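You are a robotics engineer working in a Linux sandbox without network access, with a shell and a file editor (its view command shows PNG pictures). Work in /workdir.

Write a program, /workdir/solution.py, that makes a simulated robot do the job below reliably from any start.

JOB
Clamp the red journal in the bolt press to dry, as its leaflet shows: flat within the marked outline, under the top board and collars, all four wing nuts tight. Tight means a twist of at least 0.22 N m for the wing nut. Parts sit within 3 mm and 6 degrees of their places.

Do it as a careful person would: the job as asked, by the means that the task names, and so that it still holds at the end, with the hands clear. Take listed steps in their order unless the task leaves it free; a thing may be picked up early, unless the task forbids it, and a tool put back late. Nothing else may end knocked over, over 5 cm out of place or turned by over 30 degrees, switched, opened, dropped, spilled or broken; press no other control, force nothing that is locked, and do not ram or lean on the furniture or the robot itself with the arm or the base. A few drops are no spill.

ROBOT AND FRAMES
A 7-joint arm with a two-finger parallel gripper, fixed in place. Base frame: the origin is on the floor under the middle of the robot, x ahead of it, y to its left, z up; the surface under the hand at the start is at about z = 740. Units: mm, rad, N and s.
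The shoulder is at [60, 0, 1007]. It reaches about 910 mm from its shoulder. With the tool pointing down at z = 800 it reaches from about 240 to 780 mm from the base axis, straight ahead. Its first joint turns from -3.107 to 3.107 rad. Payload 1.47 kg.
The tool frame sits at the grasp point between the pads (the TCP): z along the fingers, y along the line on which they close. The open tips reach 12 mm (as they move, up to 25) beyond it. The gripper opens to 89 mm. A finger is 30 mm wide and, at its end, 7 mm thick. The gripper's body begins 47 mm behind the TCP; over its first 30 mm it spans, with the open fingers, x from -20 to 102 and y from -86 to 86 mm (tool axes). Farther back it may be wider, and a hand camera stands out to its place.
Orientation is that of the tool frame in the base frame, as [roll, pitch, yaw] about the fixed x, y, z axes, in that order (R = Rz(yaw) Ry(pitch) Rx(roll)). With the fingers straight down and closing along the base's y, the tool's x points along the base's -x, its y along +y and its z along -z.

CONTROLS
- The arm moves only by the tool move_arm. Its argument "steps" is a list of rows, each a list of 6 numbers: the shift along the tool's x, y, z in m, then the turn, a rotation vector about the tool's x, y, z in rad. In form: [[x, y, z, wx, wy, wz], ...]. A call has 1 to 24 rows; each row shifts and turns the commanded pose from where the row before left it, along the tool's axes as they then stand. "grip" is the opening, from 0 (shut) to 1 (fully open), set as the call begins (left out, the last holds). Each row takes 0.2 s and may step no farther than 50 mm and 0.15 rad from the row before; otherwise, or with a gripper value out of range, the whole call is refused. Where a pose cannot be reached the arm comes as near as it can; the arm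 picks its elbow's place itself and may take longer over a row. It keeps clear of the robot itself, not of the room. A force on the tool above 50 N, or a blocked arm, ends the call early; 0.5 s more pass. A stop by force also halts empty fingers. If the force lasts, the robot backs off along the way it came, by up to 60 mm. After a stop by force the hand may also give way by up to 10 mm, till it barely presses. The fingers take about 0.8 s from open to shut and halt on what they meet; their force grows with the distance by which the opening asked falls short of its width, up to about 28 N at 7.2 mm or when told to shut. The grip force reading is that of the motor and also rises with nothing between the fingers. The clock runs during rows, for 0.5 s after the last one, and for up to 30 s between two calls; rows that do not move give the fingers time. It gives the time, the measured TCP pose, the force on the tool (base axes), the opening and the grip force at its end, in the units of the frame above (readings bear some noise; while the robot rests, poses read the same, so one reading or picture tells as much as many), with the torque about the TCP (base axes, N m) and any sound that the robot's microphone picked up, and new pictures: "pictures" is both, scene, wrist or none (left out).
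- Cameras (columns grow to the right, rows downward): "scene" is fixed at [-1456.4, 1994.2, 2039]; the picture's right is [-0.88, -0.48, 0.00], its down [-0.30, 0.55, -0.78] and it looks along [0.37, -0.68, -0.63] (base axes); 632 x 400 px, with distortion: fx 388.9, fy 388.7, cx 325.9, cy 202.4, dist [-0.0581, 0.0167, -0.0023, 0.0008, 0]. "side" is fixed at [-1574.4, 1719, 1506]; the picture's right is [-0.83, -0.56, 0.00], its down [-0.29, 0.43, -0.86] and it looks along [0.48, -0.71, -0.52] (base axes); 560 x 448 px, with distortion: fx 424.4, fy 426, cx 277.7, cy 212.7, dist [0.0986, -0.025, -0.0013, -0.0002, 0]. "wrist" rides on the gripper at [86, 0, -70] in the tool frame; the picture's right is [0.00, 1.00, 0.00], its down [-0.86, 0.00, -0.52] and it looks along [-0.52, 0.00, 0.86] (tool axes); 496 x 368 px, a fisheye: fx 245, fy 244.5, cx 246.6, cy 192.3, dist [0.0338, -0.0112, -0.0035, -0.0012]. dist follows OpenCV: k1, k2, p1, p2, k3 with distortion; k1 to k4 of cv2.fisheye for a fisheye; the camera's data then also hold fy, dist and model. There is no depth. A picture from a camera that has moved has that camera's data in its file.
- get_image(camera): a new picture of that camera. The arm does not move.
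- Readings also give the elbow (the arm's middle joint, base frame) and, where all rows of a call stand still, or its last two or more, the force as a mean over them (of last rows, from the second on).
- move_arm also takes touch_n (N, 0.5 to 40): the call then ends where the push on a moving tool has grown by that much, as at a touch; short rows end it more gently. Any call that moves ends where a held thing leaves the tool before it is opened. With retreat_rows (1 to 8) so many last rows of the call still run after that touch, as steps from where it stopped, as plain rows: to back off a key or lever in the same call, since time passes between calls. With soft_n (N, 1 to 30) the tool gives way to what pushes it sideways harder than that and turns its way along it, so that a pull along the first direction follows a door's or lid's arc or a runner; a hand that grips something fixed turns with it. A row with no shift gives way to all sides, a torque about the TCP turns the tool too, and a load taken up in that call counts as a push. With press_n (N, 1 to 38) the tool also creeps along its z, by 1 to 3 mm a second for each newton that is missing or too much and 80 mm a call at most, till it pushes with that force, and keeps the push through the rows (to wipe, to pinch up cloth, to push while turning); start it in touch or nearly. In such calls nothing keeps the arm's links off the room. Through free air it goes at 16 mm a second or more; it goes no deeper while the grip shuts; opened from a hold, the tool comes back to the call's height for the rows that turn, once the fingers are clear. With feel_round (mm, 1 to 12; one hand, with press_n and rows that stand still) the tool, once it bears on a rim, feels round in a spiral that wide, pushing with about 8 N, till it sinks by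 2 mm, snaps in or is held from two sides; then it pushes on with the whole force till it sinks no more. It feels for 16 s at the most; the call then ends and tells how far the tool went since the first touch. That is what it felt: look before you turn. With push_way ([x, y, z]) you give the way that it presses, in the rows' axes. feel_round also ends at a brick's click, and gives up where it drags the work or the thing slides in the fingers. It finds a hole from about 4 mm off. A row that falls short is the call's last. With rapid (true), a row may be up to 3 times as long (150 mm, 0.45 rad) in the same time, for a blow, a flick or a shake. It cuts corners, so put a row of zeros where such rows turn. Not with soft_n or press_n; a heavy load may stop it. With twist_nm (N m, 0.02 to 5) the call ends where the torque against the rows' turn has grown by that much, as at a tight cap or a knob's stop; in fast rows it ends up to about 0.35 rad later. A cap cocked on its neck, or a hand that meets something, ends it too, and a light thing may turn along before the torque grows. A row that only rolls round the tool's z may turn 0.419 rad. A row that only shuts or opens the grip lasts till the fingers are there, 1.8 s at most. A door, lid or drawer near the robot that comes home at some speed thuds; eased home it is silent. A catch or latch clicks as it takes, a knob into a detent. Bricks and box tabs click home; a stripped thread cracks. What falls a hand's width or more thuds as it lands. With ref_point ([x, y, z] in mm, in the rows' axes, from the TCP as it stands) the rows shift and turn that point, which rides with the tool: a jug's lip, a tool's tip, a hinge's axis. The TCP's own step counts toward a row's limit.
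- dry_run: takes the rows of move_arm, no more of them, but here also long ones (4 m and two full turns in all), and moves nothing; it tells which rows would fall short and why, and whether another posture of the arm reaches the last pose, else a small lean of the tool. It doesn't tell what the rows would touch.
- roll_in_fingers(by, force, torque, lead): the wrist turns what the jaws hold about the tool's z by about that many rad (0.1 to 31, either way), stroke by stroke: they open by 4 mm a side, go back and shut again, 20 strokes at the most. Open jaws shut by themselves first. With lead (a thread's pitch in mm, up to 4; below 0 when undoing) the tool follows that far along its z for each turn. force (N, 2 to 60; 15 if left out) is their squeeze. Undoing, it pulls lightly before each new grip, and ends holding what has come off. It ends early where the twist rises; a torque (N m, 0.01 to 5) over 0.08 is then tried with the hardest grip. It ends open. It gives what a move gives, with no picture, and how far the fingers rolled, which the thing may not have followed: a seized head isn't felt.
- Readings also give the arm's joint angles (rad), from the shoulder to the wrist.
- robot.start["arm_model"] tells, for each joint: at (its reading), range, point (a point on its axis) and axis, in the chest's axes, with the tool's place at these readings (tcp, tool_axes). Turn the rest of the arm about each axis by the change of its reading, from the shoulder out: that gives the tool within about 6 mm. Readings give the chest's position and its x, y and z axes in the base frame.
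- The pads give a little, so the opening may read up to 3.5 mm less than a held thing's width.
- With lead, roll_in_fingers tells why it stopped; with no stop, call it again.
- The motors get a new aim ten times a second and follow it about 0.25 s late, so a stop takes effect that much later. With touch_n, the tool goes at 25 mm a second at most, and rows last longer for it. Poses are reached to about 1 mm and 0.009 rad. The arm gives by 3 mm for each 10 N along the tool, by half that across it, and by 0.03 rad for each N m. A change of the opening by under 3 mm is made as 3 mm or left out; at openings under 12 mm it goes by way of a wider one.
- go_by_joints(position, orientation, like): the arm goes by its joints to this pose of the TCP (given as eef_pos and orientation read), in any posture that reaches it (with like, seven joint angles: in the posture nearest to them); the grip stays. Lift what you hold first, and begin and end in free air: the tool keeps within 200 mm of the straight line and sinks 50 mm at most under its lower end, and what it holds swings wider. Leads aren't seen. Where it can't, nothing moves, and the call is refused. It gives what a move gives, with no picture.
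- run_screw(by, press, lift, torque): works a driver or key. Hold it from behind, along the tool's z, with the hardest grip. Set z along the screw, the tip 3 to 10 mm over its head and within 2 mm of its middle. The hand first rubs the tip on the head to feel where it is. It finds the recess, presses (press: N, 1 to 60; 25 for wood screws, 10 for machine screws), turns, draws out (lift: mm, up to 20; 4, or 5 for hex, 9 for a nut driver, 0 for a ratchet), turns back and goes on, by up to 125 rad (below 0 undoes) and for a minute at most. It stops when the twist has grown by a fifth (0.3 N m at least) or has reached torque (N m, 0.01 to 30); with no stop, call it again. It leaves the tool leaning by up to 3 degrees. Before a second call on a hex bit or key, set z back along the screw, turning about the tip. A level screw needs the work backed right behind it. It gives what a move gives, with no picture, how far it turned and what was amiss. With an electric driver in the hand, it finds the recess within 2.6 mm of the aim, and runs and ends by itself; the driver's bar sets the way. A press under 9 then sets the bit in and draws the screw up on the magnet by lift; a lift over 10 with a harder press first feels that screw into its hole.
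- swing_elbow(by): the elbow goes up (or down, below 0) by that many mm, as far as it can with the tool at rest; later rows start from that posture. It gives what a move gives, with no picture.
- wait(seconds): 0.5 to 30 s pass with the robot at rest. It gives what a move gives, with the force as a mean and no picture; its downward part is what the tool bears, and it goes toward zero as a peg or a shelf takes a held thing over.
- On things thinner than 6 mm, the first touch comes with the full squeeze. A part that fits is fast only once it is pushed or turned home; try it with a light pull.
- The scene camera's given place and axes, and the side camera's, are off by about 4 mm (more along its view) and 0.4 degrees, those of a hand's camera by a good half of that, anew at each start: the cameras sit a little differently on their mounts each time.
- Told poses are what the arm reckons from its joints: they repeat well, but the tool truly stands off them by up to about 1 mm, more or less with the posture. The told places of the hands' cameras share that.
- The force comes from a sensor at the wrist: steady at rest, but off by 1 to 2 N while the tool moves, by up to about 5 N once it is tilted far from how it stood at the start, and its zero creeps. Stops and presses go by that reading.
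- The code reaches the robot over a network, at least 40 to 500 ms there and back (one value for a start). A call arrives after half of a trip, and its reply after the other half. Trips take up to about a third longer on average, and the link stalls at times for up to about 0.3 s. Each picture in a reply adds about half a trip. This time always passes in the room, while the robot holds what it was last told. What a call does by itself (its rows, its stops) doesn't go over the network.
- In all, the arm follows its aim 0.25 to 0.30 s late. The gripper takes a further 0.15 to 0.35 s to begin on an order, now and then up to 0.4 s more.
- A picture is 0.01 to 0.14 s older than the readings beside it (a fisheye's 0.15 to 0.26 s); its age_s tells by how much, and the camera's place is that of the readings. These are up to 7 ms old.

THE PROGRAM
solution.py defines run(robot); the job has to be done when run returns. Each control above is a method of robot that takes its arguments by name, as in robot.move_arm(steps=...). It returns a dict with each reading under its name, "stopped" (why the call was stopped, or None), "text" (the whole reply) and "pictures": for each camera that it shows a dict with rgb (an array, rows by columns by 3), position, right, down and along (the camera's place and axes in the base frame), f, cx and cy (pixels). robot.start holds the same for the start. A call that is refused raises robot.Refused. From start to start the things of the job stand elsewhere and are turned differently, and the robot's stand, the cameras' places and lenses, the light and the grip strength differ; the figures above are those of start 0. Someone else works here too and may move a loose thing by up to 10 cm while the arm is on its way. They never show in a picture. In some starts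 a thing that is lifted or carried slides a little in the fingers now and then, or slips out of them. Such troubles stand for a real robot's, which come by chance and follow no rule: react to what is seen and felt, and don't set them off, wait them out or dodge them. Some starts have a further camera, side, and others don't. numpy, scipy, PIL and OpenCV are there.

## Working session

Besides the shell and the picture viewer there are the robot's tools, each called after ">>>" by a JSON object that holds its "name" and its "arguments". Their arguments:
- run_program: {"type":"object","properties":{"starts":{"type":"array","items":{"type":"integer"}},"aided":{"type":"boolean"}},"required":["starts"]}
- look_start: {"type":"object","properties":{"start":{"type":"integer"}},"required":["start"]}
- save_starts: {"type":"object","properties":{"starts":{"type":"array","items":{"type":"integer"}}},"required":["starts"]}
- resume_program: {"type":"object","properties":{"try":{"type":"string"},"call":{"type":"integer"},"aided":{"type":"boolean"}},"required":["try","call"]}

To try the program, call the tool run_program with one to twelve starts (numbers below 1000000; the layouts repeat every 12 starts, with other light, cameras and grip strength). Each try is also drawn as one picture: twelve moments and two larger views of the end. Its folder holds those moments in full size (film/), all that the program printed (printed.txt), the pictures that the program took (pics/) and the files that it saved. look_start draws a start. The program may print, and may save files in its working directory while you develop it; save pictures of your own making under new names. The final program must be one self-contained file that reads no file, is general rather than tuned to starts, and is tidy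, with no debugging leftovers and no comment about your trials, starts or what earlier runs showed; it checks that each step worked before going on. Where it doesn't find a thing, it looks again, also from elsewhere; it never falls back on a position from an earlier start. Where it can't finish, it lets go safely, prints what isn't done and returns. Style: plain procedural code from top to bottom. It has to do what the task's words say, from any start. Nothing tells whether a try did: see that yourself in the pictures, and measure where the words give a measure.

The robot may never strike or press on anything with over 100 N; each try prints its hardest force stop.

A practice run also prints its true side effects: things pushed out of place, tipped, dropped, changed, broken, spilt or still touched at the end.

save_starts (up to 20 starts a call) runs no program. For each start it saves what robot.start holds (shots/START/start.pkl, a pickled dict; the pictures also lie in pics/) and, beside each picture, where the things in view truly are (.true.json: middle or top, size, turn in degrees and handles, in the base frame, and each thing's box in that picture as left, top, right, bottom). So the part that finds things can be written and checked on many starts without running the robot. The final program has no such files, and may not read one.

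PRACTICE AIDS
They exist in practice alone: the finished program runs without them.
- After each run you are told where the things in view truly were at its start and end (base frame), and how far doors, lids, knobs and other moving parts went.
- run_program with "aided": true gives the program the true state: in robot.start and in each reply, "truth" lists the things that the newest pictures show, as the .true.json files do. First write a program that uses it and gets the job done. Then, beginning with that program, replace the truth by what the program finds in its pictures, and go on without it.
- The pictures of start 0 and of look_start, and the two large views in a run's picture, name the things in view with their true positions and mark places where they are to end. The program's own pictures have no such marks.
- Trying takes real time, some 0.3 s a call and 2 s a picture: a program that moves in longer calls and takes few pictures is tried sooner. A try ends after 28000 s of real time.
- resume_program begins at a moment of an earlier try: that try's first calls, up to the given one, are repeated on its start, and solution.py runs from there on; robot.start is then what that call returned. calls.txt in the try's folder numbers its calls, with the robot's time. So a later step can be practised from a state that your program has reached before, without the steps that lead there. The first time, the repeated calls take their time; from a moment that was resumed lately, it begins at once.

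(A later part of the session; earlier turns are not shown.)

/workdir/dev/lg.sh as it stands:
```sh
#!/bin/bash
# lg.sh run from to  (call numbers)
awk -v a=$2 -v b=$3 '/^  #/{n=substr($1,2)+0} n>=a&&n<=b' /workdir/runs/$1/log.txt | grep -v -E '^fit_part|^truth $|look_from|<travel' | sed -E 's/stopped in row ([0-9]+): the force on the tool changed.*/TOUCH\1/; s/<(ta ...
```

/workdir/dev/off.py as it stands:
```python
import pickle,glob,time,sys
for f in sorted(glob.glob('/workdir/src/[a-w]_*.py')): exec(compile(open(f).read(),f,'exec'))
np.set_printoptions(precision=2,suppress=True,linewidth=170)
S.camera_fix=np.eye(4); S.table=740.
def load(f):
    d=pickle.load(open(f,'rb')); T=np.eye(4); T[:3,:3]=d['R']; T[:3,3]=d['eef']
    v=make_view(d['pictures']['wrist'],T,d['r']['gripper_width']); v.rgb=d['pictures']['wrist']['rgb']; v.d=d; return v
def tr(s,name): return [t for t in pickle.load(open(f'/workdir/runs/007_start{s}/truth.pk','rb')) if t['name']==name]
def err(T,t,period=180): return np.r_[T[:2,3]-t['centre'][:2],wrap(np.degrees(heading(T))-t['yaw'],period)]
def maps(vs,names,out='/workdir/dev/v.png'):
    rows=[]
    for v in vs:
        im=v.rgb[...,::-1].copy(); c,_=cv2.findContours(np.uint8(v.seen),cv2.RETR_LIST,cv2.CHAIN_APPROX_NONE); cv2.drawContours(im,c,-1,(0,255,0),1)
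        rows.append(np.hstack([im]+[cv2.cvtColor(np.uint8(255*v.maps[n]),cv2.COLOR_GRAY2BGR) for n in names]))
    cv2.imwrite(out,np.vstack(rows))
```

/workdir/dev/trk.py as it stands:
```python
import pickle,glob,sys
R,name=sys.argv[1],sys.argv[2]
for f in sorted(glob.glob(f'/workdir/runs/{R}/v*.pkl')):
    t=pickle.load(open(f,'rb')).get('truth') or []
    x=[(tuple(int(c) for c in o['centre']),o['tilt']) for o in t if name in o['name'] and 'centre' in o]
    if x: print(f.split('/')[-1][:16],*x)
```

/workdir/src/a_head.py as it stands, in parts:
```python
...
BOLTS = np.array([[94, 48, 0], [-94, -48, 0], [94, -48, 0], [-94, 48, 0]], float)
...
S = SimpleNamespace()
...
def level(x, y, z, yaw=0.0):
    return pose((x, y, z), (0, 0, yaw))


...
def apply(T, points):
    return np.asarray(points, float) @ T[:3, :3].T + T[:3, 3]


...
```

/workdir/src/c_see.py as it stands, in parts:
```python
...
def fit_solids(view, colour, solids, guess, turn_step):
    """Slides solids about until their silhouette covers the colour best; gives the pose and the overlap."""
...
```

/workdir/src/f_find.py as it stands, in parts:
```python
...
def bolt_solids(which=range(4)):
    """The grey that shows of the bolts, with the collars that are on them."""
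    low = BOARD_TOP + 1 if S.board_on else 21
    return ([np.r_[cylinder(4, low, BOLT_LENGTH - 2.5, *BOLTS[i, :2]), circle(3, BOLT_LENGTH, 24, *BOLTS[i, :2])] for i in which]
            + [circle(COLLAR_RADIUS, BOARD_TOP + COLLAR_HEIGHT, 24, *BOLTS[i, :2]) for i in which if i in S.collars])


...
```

```bash
cd /workdir; python3 dev/trk.py 012_start3 collar | grep -E '^v0(2[4-9]|3|40)' | cut -c1-130; grep -E 'heard' runs/012_start3/log.txt | cut -c1-250; dev/lg.sh 012_start3 286 376 175 | grep -E 'roll|slip|feel_to' | grep -v 'n8 ' | sed -E 's/<turn_nut<run_nut_down//; s/q\[.*\]//' | tail -22
```

```text
v0252_pick_up.pk ((453, -222, 820), 0) ((440, -126, 820), 0) ((639, -197, 820), 0) ((626, -102, 820), 0)
v0273_pick_up.pk ((453, -222, 820), 0) ((440, -126, 820), 0) ((639, -197, 820), 0) ((626, -102, 820), 0)
v0278_pick_up.pk ((453, -222, 820), 0) ((440, -126, 820), 0) ((639, -197, 820), 0) ((626, -102, 820), 0)
v0288_aim_at_bol ((453, -222, 820), 0) ((440, -126, 820), 0) ((639, -197, 820), 0) ((626, -102, 820), 0)
v0376_pick_up.pk ((400, -280, 746), 0) ((440, -126, 823), 1) ((638, -196, 820), 1) ((626, -101, 820), 1)
v0398_pick_up.pk ((400, -280, 746), 0) ((440, -126, 823), 1) ((638, -196, 820), 1) ((626, -101, 820), 1)
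v0401_pick_up.pk ((400, -280, 746), 0) ((440, -126, 823), 1) ((638, -196, 820), 1) ((626, -101, 820), 1)
  #289 566.7 settle_at<slip_over_bolts<start_nut n3  [626.3, -102.1, 886.4] y79.8 F[-0.5, -0.1, -0.5] Tz-0.01 w4.2/26  
  #290 568.1 settle_at<slip_over_bolts<start_nut n2  [625.8, -101.7, 886.3] y79.8 F[-0.6, -0.1, -0.6] Tz0.0 w4.2/26  
  #291 570.8 feel_to<slip_over_bolts<start_nut n9 (touch_n=4) [626.3, -102.1, 874.1] y79.8 F[-0.1, -0.8, 0.3] Tz-0.03 w4.2/26  TOUCH8
  #292 572.4 feel_to<slip_over_bolts<start_nut n2 (touch_n=4) [626.3, -102.1, 874.1] y79.8 F[0.1, -0.8, 0.2] Tz-0.02 w4.2/26  TOUCH2
slip_over_bolts  -> True
  #293 577.9 roll<start_nut n22 (press_n=5) [626.0, -101.0, 873.2] y-99.9 F[1.7, -0.5, 4.8] Tz0.04 w4.2/26  
  #294 579.5 feel_to<start_nut n6 (touch_n=4) [626.0, -101.0, 873.2] y-99.8 F[3.0, -0.7, -0.6] Tz0.01 w4.2/26  TOUCH3
  #302 596.5 roll n16 (twist_nm=0.10) [626.5, -101.1, 871.9] y-99.9 F[-0.2, 2.4, -0.2] Tz0.01 w4.2/26  
  #307 611.0 roll n16 (twist_nm=0.10) [626.5, -100.9, 872.4] y-100.3 F[0.6, 2.8, -0.3] Tz0.03 w4.2/26  
  #314 627.6 roll n16 (twist_nm=0.10) [626.0, -101.5, 870.8] y-100.0 F[0.3, 0.1, -2.4] Tz-0.03 w4.2/26  
  #321 644.6 roll n16 (twist_nm=0.10) [626.4, -101.3, 870.9] y-99.9 F[0.3, 2.7, -0.3] Tz0.02 w4.2/26  
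  #326 659.2 roll n16 (twist_nm=0.10) [626.1, -101.3, 869.2] y-100.2 F[0.3, -0.3, -2.4] Tz-0.02 w4.2/26  
  #333 676.5 roll n16 (twist_nm=0.10) [626.2, -100.7, 869.9] y-100.0 F[-0.3, 2.5, -0.5] Tz0.03 w4.2/26  
  #339 691.8 roll n16 (twist_nm=0.10) [626.3, -101.6, 868.8] y-99.9 F[0.5, -0.3, -0.4] Tz-0.03 w4.2/26  
  #346 709.2 roll n16 (twist_nm=0.10) [626.0, -101.9, 867.8] y-100.1 F[-2.0, -2.2, -0.4] Tz0.03 w4.2/26  
  #353 724.4 roll n16 (twist_nm=0.10) [626.1, -101.1, 868.3] y-100.4 F[-0.1, 2.8, -0.4] Tz0.03 w4.2/26  
  #359 740.4 roll n16 (twist_nm=0.10) [626.0, -101.3, 866.8] y-99.8 F[0.0, -0.1, -0.3] Tz0.03 w4.2/26  
  #364 754.7 roll n16 (twist_nm=0.10) [626.0, -101.3, 866.1] y-99.8 F[0.6, -0.3, -2.2] Tz-0.01 w4.2/26  
  #371 768.9 roll n16 (twist_nm=0.10) [625.6, -101.4, 866.2] y26.1 F[-0.4, 0.1, -0.4] Tz-0.07 w4.2/26  stoppe
```

```bash
cd /workdir; grep -E '^  #(36[5-9]|37[0-6]) ' runs/012_start3/log.txt | cut -c1-200; sed -n '370,376p' runs/012_start3/calls.txt; cat > solution.py <<'E'
def run(robot):
    r=robot.get_image(camera='wrist')
    print([(t['centre'],t['tilt']) for t in r['truth'] if 'collar' in t['name'] or 'board' in t['name']])
    r=robot.get_image(camera='scene')
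    print([(t['centre'],t['tilt']) for t in r['truth'] if 'collar' in t['name'] or 'board' in t['name']])
E
```

```text
  #365 757.3 open_to<turn_nut<run_nut_down n1 (grip=0.58) [626.3, -101.6, 866.6] y-100.1 F[-0.6, 0.0, -0.4] Tz-0.01 w52.4/0  
  #366 760.0 roll<turn_nut<run_nut_down n8  [625.6, -101.8, 866.4] y80.4 F[-0.4, -0.1, -0.5] Tz-0.01 w52.4/0  
  #367 761.4 settle_at<turn_nut<run_nut_down n2  [626.9, -100.9, 866.5] y80.3 F[-0.3, 0.0, -0.3] Tz-0.01 w52.4/0  
  #368 762.7 settle_at<turn_nut<run_nut_down n2  [625.9, -101.0, 866.5] y79.8 F[-0.5, 0.0, -0.5] Tz-0.01 w52.4/0  
  #369 764.1 settle_at<turn_nut<run_nut_down n2  [625.6, -101.8, 866.5] y80.3 F[-0.4, 0.0, -0.4] Tz-0.01 w52.4/0  
  #370 766.1 shut<turn_nut<run_nut_down n1 (grip=0.00) [625.9, -101.8, 866.4] y80.3 F[1.1, -0.3, -0.3] Tz-0.03 w4.2/26  
  #371 768.9 roll<turn_nut<run_nut_down n16 (twist_nm=0.10) [625.6, -101.4, 866.2] y26.1 F[-0.4, 0.1, -0.4] Tz-0.07 w4.2/26 q[-0.11  0.45 -0.07  1.75  0.04  0.94 -0.66] stopped in row 6: the torque gr
  #372 771.2 open_to<pick_up<take_part n1 (grip=0.64) [625.6, -101.4, 866.2] y26.4 F[-0.4, 0.0, -0.4] Tz-0.01 w57.4/0  
  #373 772.6 move_to<travel<pick_up n2  [624.6, -101.2, 931.9] y26.4 F[-0.5, 0.1, -0.8] Tz-0.01 w57.4/0  
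  #374 774.4 swing_to<travel<pick_up n0  [692.2, -0.0, 931.7] y69.1 F[-0.4, 0.1, -0.2] Tz-0.01 w57.4/0 q[-0.01  0.6   0.02  1.31 -0.01  1.23 -1.2 ] 
  #375 776.2 move_to<travel<pick_up n4  [691.9, -0.3, 822.5] y69.4 F[-0.3, 0.2, 0.3] Tz-0.02 w57.4/0  
  #376 777.4 look<look<pick_up n1  [691.5, -0.7, 821.8] y69.4 F[-0.5, 0.0, -0.4] Tz-0.02 w57.4/0  
370 766.1 s move_arm
371 768.9 s move_arm
372 771.2 s move_arm
373 772.6 s move_arm
374 774.4 s go_by_joints
375 776.2 s move_arm
376 777.4 s move_arm
```

>>> {"name": "resume_program", "arguments": {"try": "012_start3", "call": 370, "aided": true}}

```text
start 3: the program ran to its end; ended at 768 s after 2 calls; force stops 0; side effects: wing nut is still touched; picture: runs/013_start3/film.png
truly, at the start (base frame, mm): bolt press middle [539.0, -161.0, 790.0], turned -173.0 degrees; red journal middle [528.0, 35.0, 801.0], turned 157.0 degrees; top board middle [530.0, -391.0, 762.0], turned -146.0 degrees; black collar middle [363.0, -99.0, 746.0], turned -9.0 degrees; black collar middle [377.0, 17.0, 746.0], turned 144.0 degrees; black collar middle [706.0, -52.0, 746.0], turned -149.0 degrees; black collar middle [704.0, -109.0, 746.0], turned -123.0 degrees; wing nut middle [693.0, 8.0, 748.0], turned -21.0 degrees; wing nut middle [635.0, -50.0, 748.0], turned -176.0 degrees; wing nut middle [575.0, 168.0, 748.0], turned -113.0 degrees; wing nut middle [731.0, 123.0, 748.0], turned 144.0 degrees; book rest middle [528.0, 35.0, 760.0], turned -113.0 degrees; press leaflet middle [863.0, -126.0, 873.0], turned -91.0 degrees
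truly, at the end (base frame, mm): bolt press middle [539.0, -161.0, 790.0], turned -172.0 degrees; red journal middle [540.0, -161.0, 786.0], turned -172.0 degrees; top board middle [539.0, -160.0, 820.0], turned -173.0 degrees; black collar middle [400.0, -280.0, 746.0], turned -31.0 degrees; black collar middle [440.0, -126.0, 820.0], turned 128.0 degrees; black collar middle [638.0, -196.0, 820.0], turned 158.0 degrees; black collar middle [626.0, -101.0, 820.0], turned 20.0 degrees; wing nut middle [693.0, 8.0, 748.0], turned -21.0 degrees; wing nut middle [626.0, -101.0, 837.0], turned -100.0 degrees; book rest middle [528.0, 35.0, 760.0], turned -113.0 degrees; press leaflet middle [863.0, -126.0, 873.0], turned -91.0 degrees
[([539.0, -160.0, 820.0], 0), ([400.0, -280.0, 746.0], 0), ([440.0, -126.0, 820.0], 0), ([638.0, -196.0, 820.0], 0), ([626.0, -101.0, 820.0], 0)]
[([539.0, -160.0, 820.0], 0), ([400.0, -280.0, 746.0], 0), ([440.0, -126.0, 820.0], 0), ([638.0, -196.0, 820.0], 0), ([626.0, -101.0, 820.0], 0)]
```

>>> {"name": "resume_program", "arguments": {"try": "012_start3", "call": 295, "aided": true}}

```text
start 3: the program ran to its end; ended at 583 s after 2 calls; force stops 0; side effects: none; picture: runs/014_start3/film.png
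truly, at the start (base frame, mm): bolt press middle [539.0, -161.0, 790.0], turned -173.0 degrees; red journal middle [528.0, 35.0, 801.0], turned 157.0 degrees; top board middle [530.0, -391.0, 762.0], turned -146.0 degrees; black collar middle [363.0, -99.0, 746.0], turned -9.0 degrees; black collar middle [377.0, 17.0, 746.0], turned 144.0 degrees; black collar middle [706.0, -52.0, 746.0], turned -149.0 degrees; black collar middle [704.0, -109.0, 746.0], turned -123.0 degrees; wing nut middle [693.0, 8.0, 748.0], turned -21.0 degrees; wing nut middle [635.0, -50.0, 748.0], turned -176.0 degrees; wing nut middle [575.0, 168.0, 748.0], turned -113.0 degrees; wing nut middle [731.0, 123.0, 748.0], turned 144.0 degrees; book rest middle [528.0, 35.0, 760.0], turned -113.0 degrees; press leaflet middle [863.0, -126.0, 873.0], turned -91.0 degrees
truly, at the end (base frame, mm): bolt press middle [539.0, -161.0, 790.0], turned -173.0 degrees; red journal middle [540.0, -161.0, 786.0], turned -172.0 degrees; top board middle [539.0, -161.0, 820.0], turned -172.0 degrees; black collar middle [453.0, -222.0, 820.0], turned -8.0 degrees; black collar middle [439.0, -126.0, 820.0], turned 122.0 degrees; black collar middle [639.0, -196.0, 820.0], turned 158.0 degrees; black collar middle [626.0, -102.0, 820.0], turned 21.0 degrees; wing nut middle [693.0, 8.0, 748.0], turned -21.0 degrees; wing nut middle [626.0, -101.0, 844.0], turned 80.0 degrees; wing nut middle [575.0, 168.0, 748.0], turned -113.0 degrees; wing nut middle [731.0, 123.0, 748.0], turned 144.0 degrees; book rest middle [528.0, 35.0, 760.0], turned -113.0 degrees; press leaflet middle [863.0, -126.0, 873.0], turned -91.0 degrees
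[([539.0, -161.0, 820.0], 0), ([453.0, -222.0, 820.0], 0), ([439.0, -126.0, 820.0], 0), ([639.0, -196.0, 820.0], 0), ([626.0, -102.0, 820.0], 0)]
[([539.0, -161.0, 820.0], 0), ([453.0, -222.0, 820.0], 0), ([439.0, -126.0, 820.0], 0), ([639.0, -196.0, 820.0], 0), ([626.0, -102.0, 820.0], 0)]
```

```bash
cd /workdir; ls runs/012_start1 | grep -E 'measure_press|aim' | tr '\n' ' '; cat > dev/t10.py <<'E'
exec(open('/workdir/dev/off.py').read())
fs=sys.argv[2:]
maps([load(f) for f in fs],sys.argv[1].split(','),'/tmp/a.png')
E
python3 dev/t10.py grey,dark,brass runs/012_start3/v0586*.pkl runs/012_start3/v0560*.pkl $(ls runs/012_start1/v*measure_press.pkl | tail -1) runs/012_start1/v0348*.pkl
```

```text
v0063_measure_press.pkl v0074_measure_press.pkl v0085_measure_press.pkl v0096_measure_press.pkl v0107_measure_press.pkl v0148_measure_press.pkl v0164_aim_at_bolt.pkl v0185_aim_at_bolt.pkl v0209_aim_at_bolt.pkl v0250_aim_at_bolt.pkl v0313_measure_press.pkl v0348_aim_at_bolt.pkl v0492_measure_press.pkl v0527_aim_at_bolt.pkl v0627_measure_press.pkl v0640_aim_at_bolt.pkl v0790_measure_press.pkl v0809_measure_press.pkl v0829_measure_press.pkl v0848_measure_press.pkl v0866_measure_press.pkl 
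```

View /tmp/a.png

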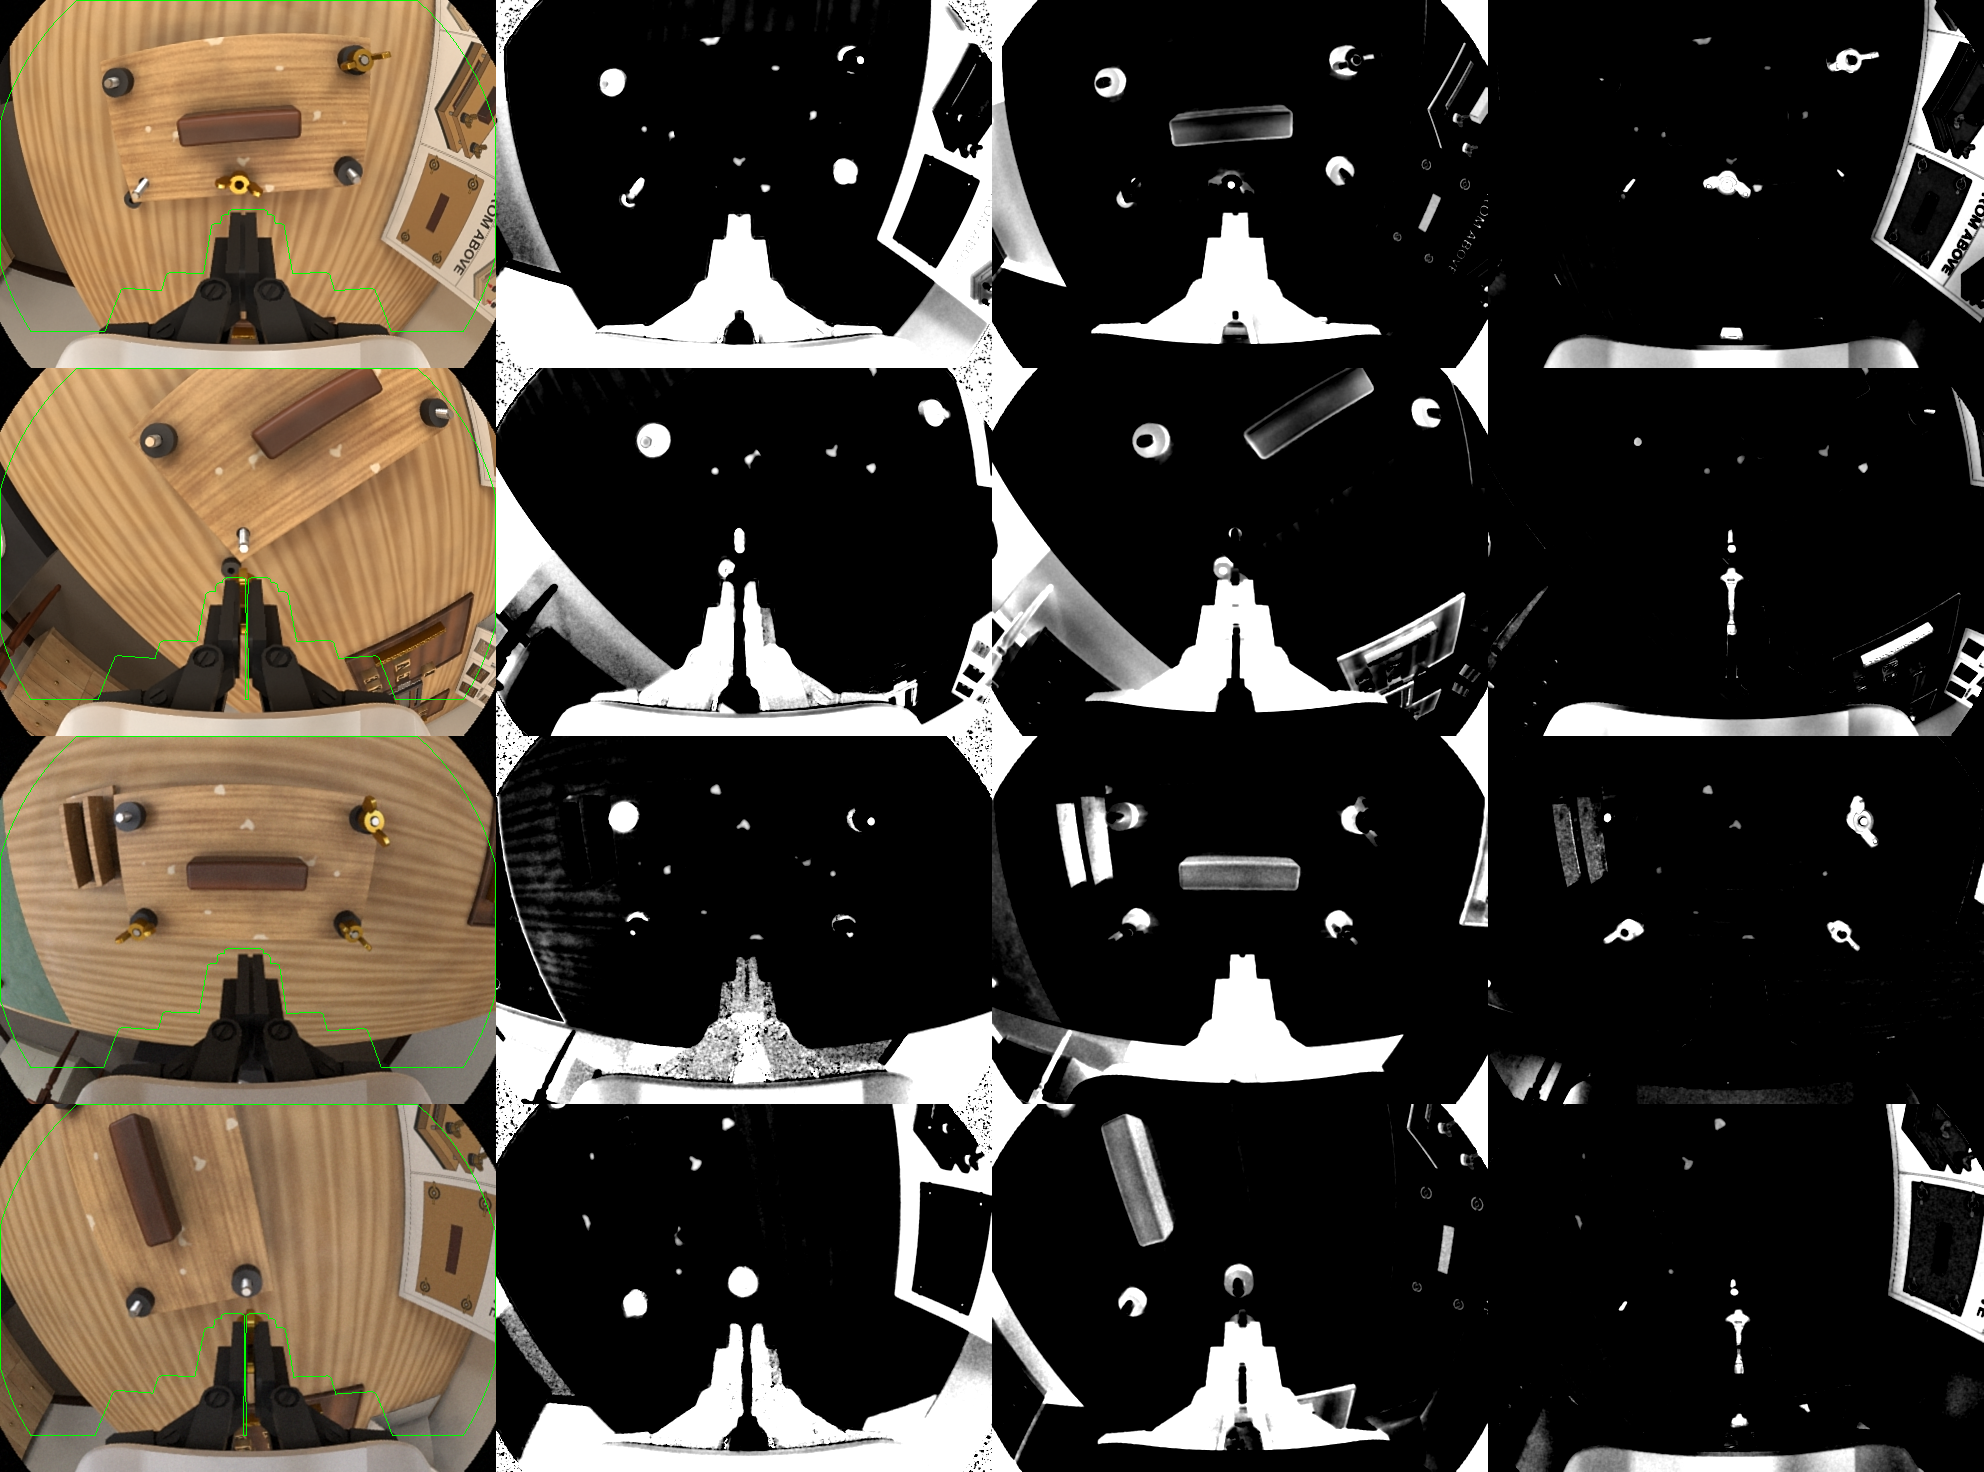

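```bash
cd /workdir; cat > dev/t11.py <<'E'
exec(open('/workdir/dev/off.py').read())
for R in sys.argv[1:]:
  for f in sorted(glob.glob(f'/workdir/runs/{R}/v*aim_at*.pkl')):
    v=load(f); d=v.d; S.camera_fix=d['fix']; S.press=d['press']; S.collars=d['collars']; S.board_on=True
    b=int(np.argmin([np.linalg.norm(apply(S.press,B)[:2]-d['eef'][:2]) for B in BOLTS]))
    P,o=fit_solids(v,'grey',bolt_solids([b]),S.press,0)
    est=apply(P,BOLTS[b])[:2]
    pr=[t for t in d['truth'] if t['name']=='bolt press'][0]
    TP=level(*pr['centre'][:2],0,np.radians(pr['yaw'])); tb=min((apply(TP,B)[:2] for B in BOLTS),key=lambda p:np.linalg.norm(p-est))
    cs=[np.array(t['centre']) for t in d['truth'] if 'collar' in t['name'] or 'nut' in t['name']]
    near=[c for c in cs if np.linalg.norm(c[:2]-est)<8]
    print(R,f[-21:-16],d['held'].kind,'yaw',round(np.degrees(np.arctan2(d['R'][1,0],d['R'][0,0]))),'prior',apply(S.press,BOLTS[b])[:2],'est',est,round(o,2),'press',tb,near,'held',(np.r_[np.c_[d['R'],d['eef']],[[0,0,0,1]]]@d['held'].grip)[:3,3])
E
python3 dev/t11.py 012_start1 012_start3 011_start0 | sed 's/array//g; s/  */ /g' | cut -c5-220
```

```text
Traceback (most recent call last):
  File "/workdir/dev/t11.py", line 8, in <module>
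    pr=[t for t in d['truth'] if t['name']=='bolt press'][0]
       ~~~~~~~~~~~~~~~~~~~~~~~~~~~~~~~~~~~~~~~~~~~~~~~~~~^^^
IndexError: list index out of range
```

```bash
cd /workdir; sed -i "s/    pr=\[t for t in d\['truth'\] if t\['name'\]=='bolt press'\]\[0\]/    pr=([t for t in d['truth'] if t['name']=='bolt press']+[dict(centre=[0,0],yaw=0)])[0]/" dev/t11.py; python3 dev/t11.py 012_start1 012_start3 011_start0 | sed 's/array//g; s/  */ /g' | cut -c5-220; grep -E '^(calibrate|persist \(measure_b)' runs/012_start1/log.txt; python3 - <<'E'
import pickle,glob,cv2,numpy as np
for R in ('012_start1','012_start3','011_start0'):
    d=pickle.load(open(sorted(glob.glob(f'/workdir/runs/{R}/v*aim*.pkl'))[0],'rb')); print(R,d['fix'][:3,3].round(2),np.degrees(cv2.Rodrigues(d['fix'][:3,:3])[0].ravel()).round(2),d['table'])
E
```

```text
start1 v0164 collar yaw 17 prior [ 648.52 -120.79] est [ 649.33 -121.09] 0.85 press [ 94. -48.] [] held [ 648.4 -121.1 879.04]
start1 v0185 collar yaw 65 prior [548.45 64.33] est [548.58 65.16] 0.83 press [547.37 65.15] [([548., 62., 885.])] held [548.45 64.02 877.94]
start1 v0209 collar yaw 43 prior [ 553.49 -122.78] est [ 553.03 -122.37] 0.83 press [ 550.65 -122.82] [([ 553., -123., 885.])] held [ 554.03 -122.22 878.14]
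start1 v0250 collar yaw 6 prior [644.08 68.08] est [645.88 66.77] 0.8 press [643.35 66.82] [([643., 68., 885.])] held [644.04 68.63 877.84]
start1 v0348 nut yaw 78 prior [ 649.2 -121.37] est [ 648.72 -121.06] 0.89 press [ 646.63 -121.15] [([ 647., -122., 820.]), ([ 649., -120., 890.])] held [ 649.03 -121.19 877.84]
start1 v0527 nut yaw 97 prior [548.11 65.27] est [548.44 65.72] 0.88 press [547.37 65.15] [([548., 66., 822.]), ([548., 68., 891.])] held [548.09 65.67 877.84]
start1 v0640 nut yaw 76 prior [ 553.65 -122.93] est [ 552.79 -121.77] 0.88 press [ 550.65 -122.82] [([ 551., -122., 820.]), ([ 553., -122., 891.])] held [ 553.48 -122.14 877.94]
start3 v0175 collar yaw -10 prior [ 625.49 -101.99] est [ 627.09 -103.09] 0.76 press [ 626.45 -101.9 ] [([ 624., -101., 885.])] held [ 625.23 -101.96 879.04]
start3 v0197 collar yaw 28 prior [ 453.61 -223.36] est [ 452.88 -221.23] 0.84 press [ 451.55 -220.1 ] [([ 453., -224., 885.])] held [ 453.05 -224.37 879.14]
start3 v0219 collar yaw 96 prior [ 639.19 -196.09] est [ 638.18 -199.07] 0.78 press [ 638.15 -197.19] [([ 640., -196., 885.])] held [ 639.63 -195.48 878.84]
start3 v0239 collar yaw 96 prior [ 439.03 -129.07] est [ 439.68 -126.23] 0.81 press [ 439.85 -124.81] [([ 439., -130., 884.])] held [ 438.83 -129.51 878.34]
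start3 v0288 nut yaw 80 prior [ 625.99 -101.1 ] est [ 625.8 -102.12] 0.88 press [ 626.45 -101.9 ] [([ 626., -102., 820.]), ([ 626., -100., 890.])] held [ 625.63 -101.46 879.04]
start3 v0560 nut yaw 61 prior [ 451.59 -222.9 ] est [ 450.23 -223.22] 0.33 press [ 452.6 -221.62] [([ 452., -222., 891.])] held [ 451.47 -223.07 878.54]
start0 v0145 collar yaw 27 prior [629.66 -18.18] est [630.61 -18.7 ] 0.82 press [630.97 -18.51] [([629., -19., 885.])] held [628.8 -18.6 879.24]
start0 v0270 collar yaw -20 prior [ 465.36 -151.3 ] est [ 466.56 -151.85] 0.73 press [ 467.03 -151.49] [([ 467., -151., 885.])] held [ 466. -150.23 879.04]
start0 v0293 collar yaw -11 prior [ 650.5 -112.99] est [ 650.5 -113.38] 0.75 press [ 650.93 -112.41] [([ 651., -114., 885.])] held [ 651. -112.92 879.44]
calibrate  -> (<598.0 -28.6 774.0 y-88.6 z1.00>, 0.10) cpu0.2
calibrate  -> (<598.0 -28.6 773.0 y-88.6 z1.00>, 0.06) cpu0.2
persist (measure_bench) -> None cpu1.3
012_start1 [-1.22 -1.28 -2.32] [ 0.17  0.   -0.12] 739.0413601349978
012_start3 [ 1.21  1.98 -0.01] [-0.08  0.18  0.05] 739.9413601349978
011_start0 [ 2.08 -2.24  3.4 ] [ 0.05  0.15 -0.17] 739.9413601349978
```

```bash
cd /workdir; cat > solution.py <<'E'
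import numpy as np
def run(robot):
    y0=robot.start['orientation'][2]
    out=[]
    for i in range(46):
        r=robot.move_arm(steps=[[0,0,0,0,0,0.06 if i>2 else 0.14]]+[[0]*6]*2)
        ex=[l for l in r['text'].split('\n') if 'heard' in l]
        out.append(f"{y0-r['orientation'][2]:.2f}:{-r['torque'][2]:.2f}/w{r['gripper_width']}{ex or ''}{r['stopped'] or ''}")
        if ex: break
    print(' '.join(out))
    r=robot.move_arm(steps=[[0]*6],grip=0.6,pictures='wrist')
    print([(t['centre'],t['yaw']) for t in r['truth'] if 'nut' in t['name'] or 'press' in t['name']], np.degrees(r['orientation'][2]))
E
```

```text
(no output)
```

>>> {"name": "resume_program", "arguments": {"try": "012_start3", "call": 370, "aided": true}}

```text
start 3: the program ran to its end; ended at 841 s after 47 calls; force stops 0; side effects: none; picture: runs/015_start3/film.png
truly, at the start (base frame, mm): bolt press middle [539.0, -161.0, 790.0], turned -173.0 degrees; red journal middle [528.0, 35.0, 801.0], turned 157.0 degrees; top board middle [530.0, -391.0, 762.0], turned -146.0 degrees; black collar middle [363.0, -99.0, 746.0], turned -9.0 degrees; black collar middle [377.0, 17.0, 746.0], turned 144.0 degrees; black collar middle [706.0, -52.0, 746.0], turned -149.0 degrees; black collar middle [704.0, -109.0, 746.0], turned -123.0 degrees; wing nut middle [693.0, 8.0, 748.0], turned -21.0 degrees; wing nut middle [635.0, -50.0, 748.0], turned -176.0 degrees; wing nut middle [575.0, 168.0, 748.0], turned -113.0 degrees; wing nut middle [731.0, 123.0, 748.0], turned 144.0 degrees; book rest middle [528.0, 35.0, 760.0], turned -113.0 degrees; press leaflet middle [863.0, -126.0, 873.0], turned -91.0 degrees
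truly, at the end (base frame, mm): bolt press middle [539.0, -161.0, 790.0], turned -172.0 degrees; red journal middle [540.0, -161.0, 786.0], turned -172.0 degrees; top board middle [540.0, -160.0, 824.0], turned -173.0 degrees; black collar middle [400.0, -280.0, 746.0], turned -31.0 degrees; black collar middle [440.0, -126.0, 829.0], turned 128.0 degrees; black collar middle [639.0, -196.0, 819.0], turned 158.0 degrees; black collar middle [627.0, -101.0, 819.0], turned 20.0 degrees; wing nut middle [693.0, 8.0, 748.0], turned -21.0 degrees; wing nut middle [626.0, -101.0, 836.0], turned 94.0 degrees; wing nut middle [575.0, 168.0, 748.0], turned -113.0 degrees; wing nut middle [731.0, 123.0, 748.0], turned 144.0 degrees; book rest middle [528.0, 35.0, 760.0], turned -113.0 degrees; press leaflet middle [863.0, -126.0, 873.0], turned -91.0 degrees
0.14:-0.04/w4.2 0.28:-0.04/w4.2 0.42:-0.05/w4.2 0.48:-0.04/w4.2 0.54:-0.03/w4.2 0.60:-0.03/w4.2 0.65:-0.02/w4.2 0.72:-0.04/w4.2 0.78:-0.03/w4.2 0.84:-0.04/w4.2 0.89:-0.04/w4.2 0.96:-0.05/w4.2 1.02:-0.04/w4.2 1.08:-0.05/w4.2 1.14:-0.04/w4.2 1.20:-0.03/w4.2 1.26:-0.03/w4.2 1.31:-0.03/w4.2 1.38:-0.04/w4.2 1.44:-0.04/w4.2 1.50:-0.04/w4.2 1.56:-0.04/w4.2 1.61:-0.04/w4.2 1.68:-0.04/w4.2 1.74:-0.05/w4.2 1.80:-0.04/w4.2 1.85:-0.04/w4.2 1.92:-0.04/w4.2 1.98:-0.04/w4.2 2.04:-0.03/w4.2 2.09:-0.04/w4.2 2.16:-0.05/w4.2 2.22:-0.04/w4.2 2.28:-0.03/w4.2 2.34:-0.03/w4.2 2.40:-0.04/w4.2 2.46:-0.04/w4.2 2.51:-0.05/w4.2 2.58:-0.05/w4.2 2.64:-0.06/w4.2 2.70:-0.04/w4.2 2.75:-0.04/w4.2 2.82:-0.03/w4.2 2.88:-0.03/w4.2 2.92:-0.62/w4.6 2.98:-0.81/w6.5
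[([539.0, -161.0, 790.0], -172.0), ([693.0, 8.0, 748.0], -21.0), ([626.0, -101.0, 836.0], 94.0), ([575.0, 168.0, 748.0], -113.0), ([731.0, 123.0, 748.0], 144.0), ([863.0, -126.0, 873.0], -91.0)] -91.61595144141863
```

```bash
cd /workdir; python3 dev/t10.py dark,line,red runs/012_start3/v*refit_held.pkl runs/012_start1/v*refit_held.pkl; python3 - <<'E'
import cv2
a=cv2.imread('/tmp/a.png'); cv2.imwrite('/tmp/a.png',a[:,:496*3])
E
grep -E 'held moved' runs/01[12]*/log.txt; for r in 012_start1 012_start3; do grep -E 'turn_nut  ->|start_nut,' runs/$r/log.txt | awk '/start_nut/{if(s)print s; s=0} /turn_nut/{gsub(/[(,]/,"",$3); s+=$3} END{print s}'; done; dev/lg.sh 012_start1 56 108 | grep -E 'locate|push_j|truth' | sed -E 's/press \[[^|]*\|//' | cut -c1-110
```

```text
runs/011_start0/log.txt:held moved [2.88 0.54 1.06] [-0.    0.    0.05]
runs/012_start1/log.txt:held moved [-1.49 -0.98 -1.65] [0.   0.   0.24]
runs/012_start3/log.txt:held moved [ 1.13 -1.48  0.78] [0.  0.  0.3]
35.4
31.25
34.88
0
35.51
0
truth  journal [603.0, -26.0, 786.0] 91 t180 | collar [483.0, -92.0, 746.0] 126 t0
locate  -> (<604.2 -27.5 773.0 y-88.4 z1.00>, 1.89)
  #66 111.0 move_to<push_journal<square_journal n2  [676.4, -26.1, 834.8] y1.4 F[0.5, 0.5, -0.1] Tz0.0 w0.0/16
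  #67 112.8 feel_to<push_journal<square_journal n6 (touch_n=4) [677.0, -25.9, 812.1] y1.4 F[0.3, 0.5, 0.2] Tz-
  #68 115.0 feel_to<push_journal<square_journal n8 (touch_n=6) [666.7, -26.2, 812.7] y1.2 F[0.9, -0.2, 0.1] Tz
  #69 115.8 move_to<push_journal<square_journal n1  [669.6, -25.6, 812.2] y1.2 F[0.4, 0.3, 0.4] Tz0.0 w0.0/15 
  #70 117.1 move_to<push_journal<square_journal n3  [669.9, -26.4, 882.3] y1.2 F[0.4, -0.3, 0.5] Tz-0.01 w0.0/
push_journal ([ 0. 53.  0.], [0 1 0], 6.26) -> None
locate  -> (<600.3 -27.2 773.0 y-88.6 z1.00>, 1.90)
  #77 125.2 move_to<push_journal<square_journal n2  [673.6, -25.7, 836.2] y1.4 F[0.3, 0.1, 0.3] Tz0.01 w0.0/16
  #78 127.2 feel_to<push_journal<square_journal n7 (touch_n=4) [672.5, -26.8, 811.0] y1.3 F[0.1, -0.1, 1.0] Tz
  #79 128.8 feel_to<push_journal<square_journal n5 (touch_n=6) [666.6, -26.6, 812.2] y1.3 F[0.5, 0.1, 0.5] Tz-
  #80 129.6 move_to<push_journal<square_journal n1  [670.0, -26.1, 812.2] y1.3 F[0.2, 0.1, 0.3] Tz-0.01 w0.0/1
  #81 130.8 move_to<push_journal<square_journal n3  [670.0, -25.6, 882.3] y1.3 F[0.2, -0.1, 0.4] Tz-0.01 w0.0/
push_journal ([ 0. 53.  0.], [0 1 0], 1.98) -> None
truth  journal [599.0, -26.0, 786.0] 91 t180 | collar [483.0, -92.0, 746.0] 126 t0
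locate  -> (<600.1 -27.2 773.0 y-88.5 z1.00>, 1.85)
  #88 139.1 move_to<push_journal<square_journal n2  [672.8, -26.6, 835.9] y1.4 F[0.5, 0.2, 0.3] Tz0.01 w0.0/16
  #89 140.8 feel_to<push_journal<square_journal n6 (touch_n=4) [672.7, -25.6, 812.1] y1.4 F[0.5, 0.3, 0.4] Tz0
  #90 142.6 feel_to<push_journal<square_journal n5 (touch_n=6) [666.6, -26.8, 812.2] y1.3 F[0.8, 0.1, 0.3] Tz-
  #91 143.4 move_to<push_journal<square_journal n1  [670.3, -26.7, 813.0] y1.3 F[0.4, 0.2, 0.4] Tz0.0 w0.0/16 
  #92 144.8 move_to<push_journal<square_journal n3  [670.1, -26.3, 882.6] y1.4 F[0.1, -0.1, 0.0] Tz-0.01 w0.0/
push_journal ([ 0. 53.  0.], [0 1 0], 1.78) -> None
truth  journal [599.0, -26.0, 786.0] 91 t180 | collar [483.0, -92.0, 746.0] 126 t0
locate  -> (<600.1 -27.2 773.0 y-88.5 z1.00>, 1.87)
  #99 152.8 move_to<push_journal<square_journal n2  [673.1, -26.5, 835.1] y1.4 F[0.3, 0.2, 0.3] Tz-0.01 w0.0/1
  #100 154.5 feel_to<push_journal<square_journal n6 (touch_n=4) [673.4, -26.1, 812.8] y1.4 F[0.6, 0.1, 0.6] Tz
  #101 156.1 feel_to<push_journal<square_journal n5 (touch_n=6) [665.7, -25.7, 812.1] y1.4 F[1.0, 0.3, 0.2] Tz
  #102 156.9 move_to<push_journal<square_journal n1  [668.9, -26.4, 811.9] y1.4 F[0.6, -0.1, 0.6] Tz0.0 w0.0/1
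  #103 158.1 move_to<push_journal<square_journal n3  [669.1, -26.0, 882.0] y1.4 F[0.4, 0.3, 0.5] Tz-0.01 w0.0/
push_journal ([ 0. 53.  0.], [0 1 0], 1.94) -> None
truth  journal [598.0, -26.0, 786.0] 91 t180 | collar [483.0, -92.0, 746.0] 126 t0
locate  -> (<598.9 -27.3 773.0 y-88.5 z1.00>, 1.87)
```

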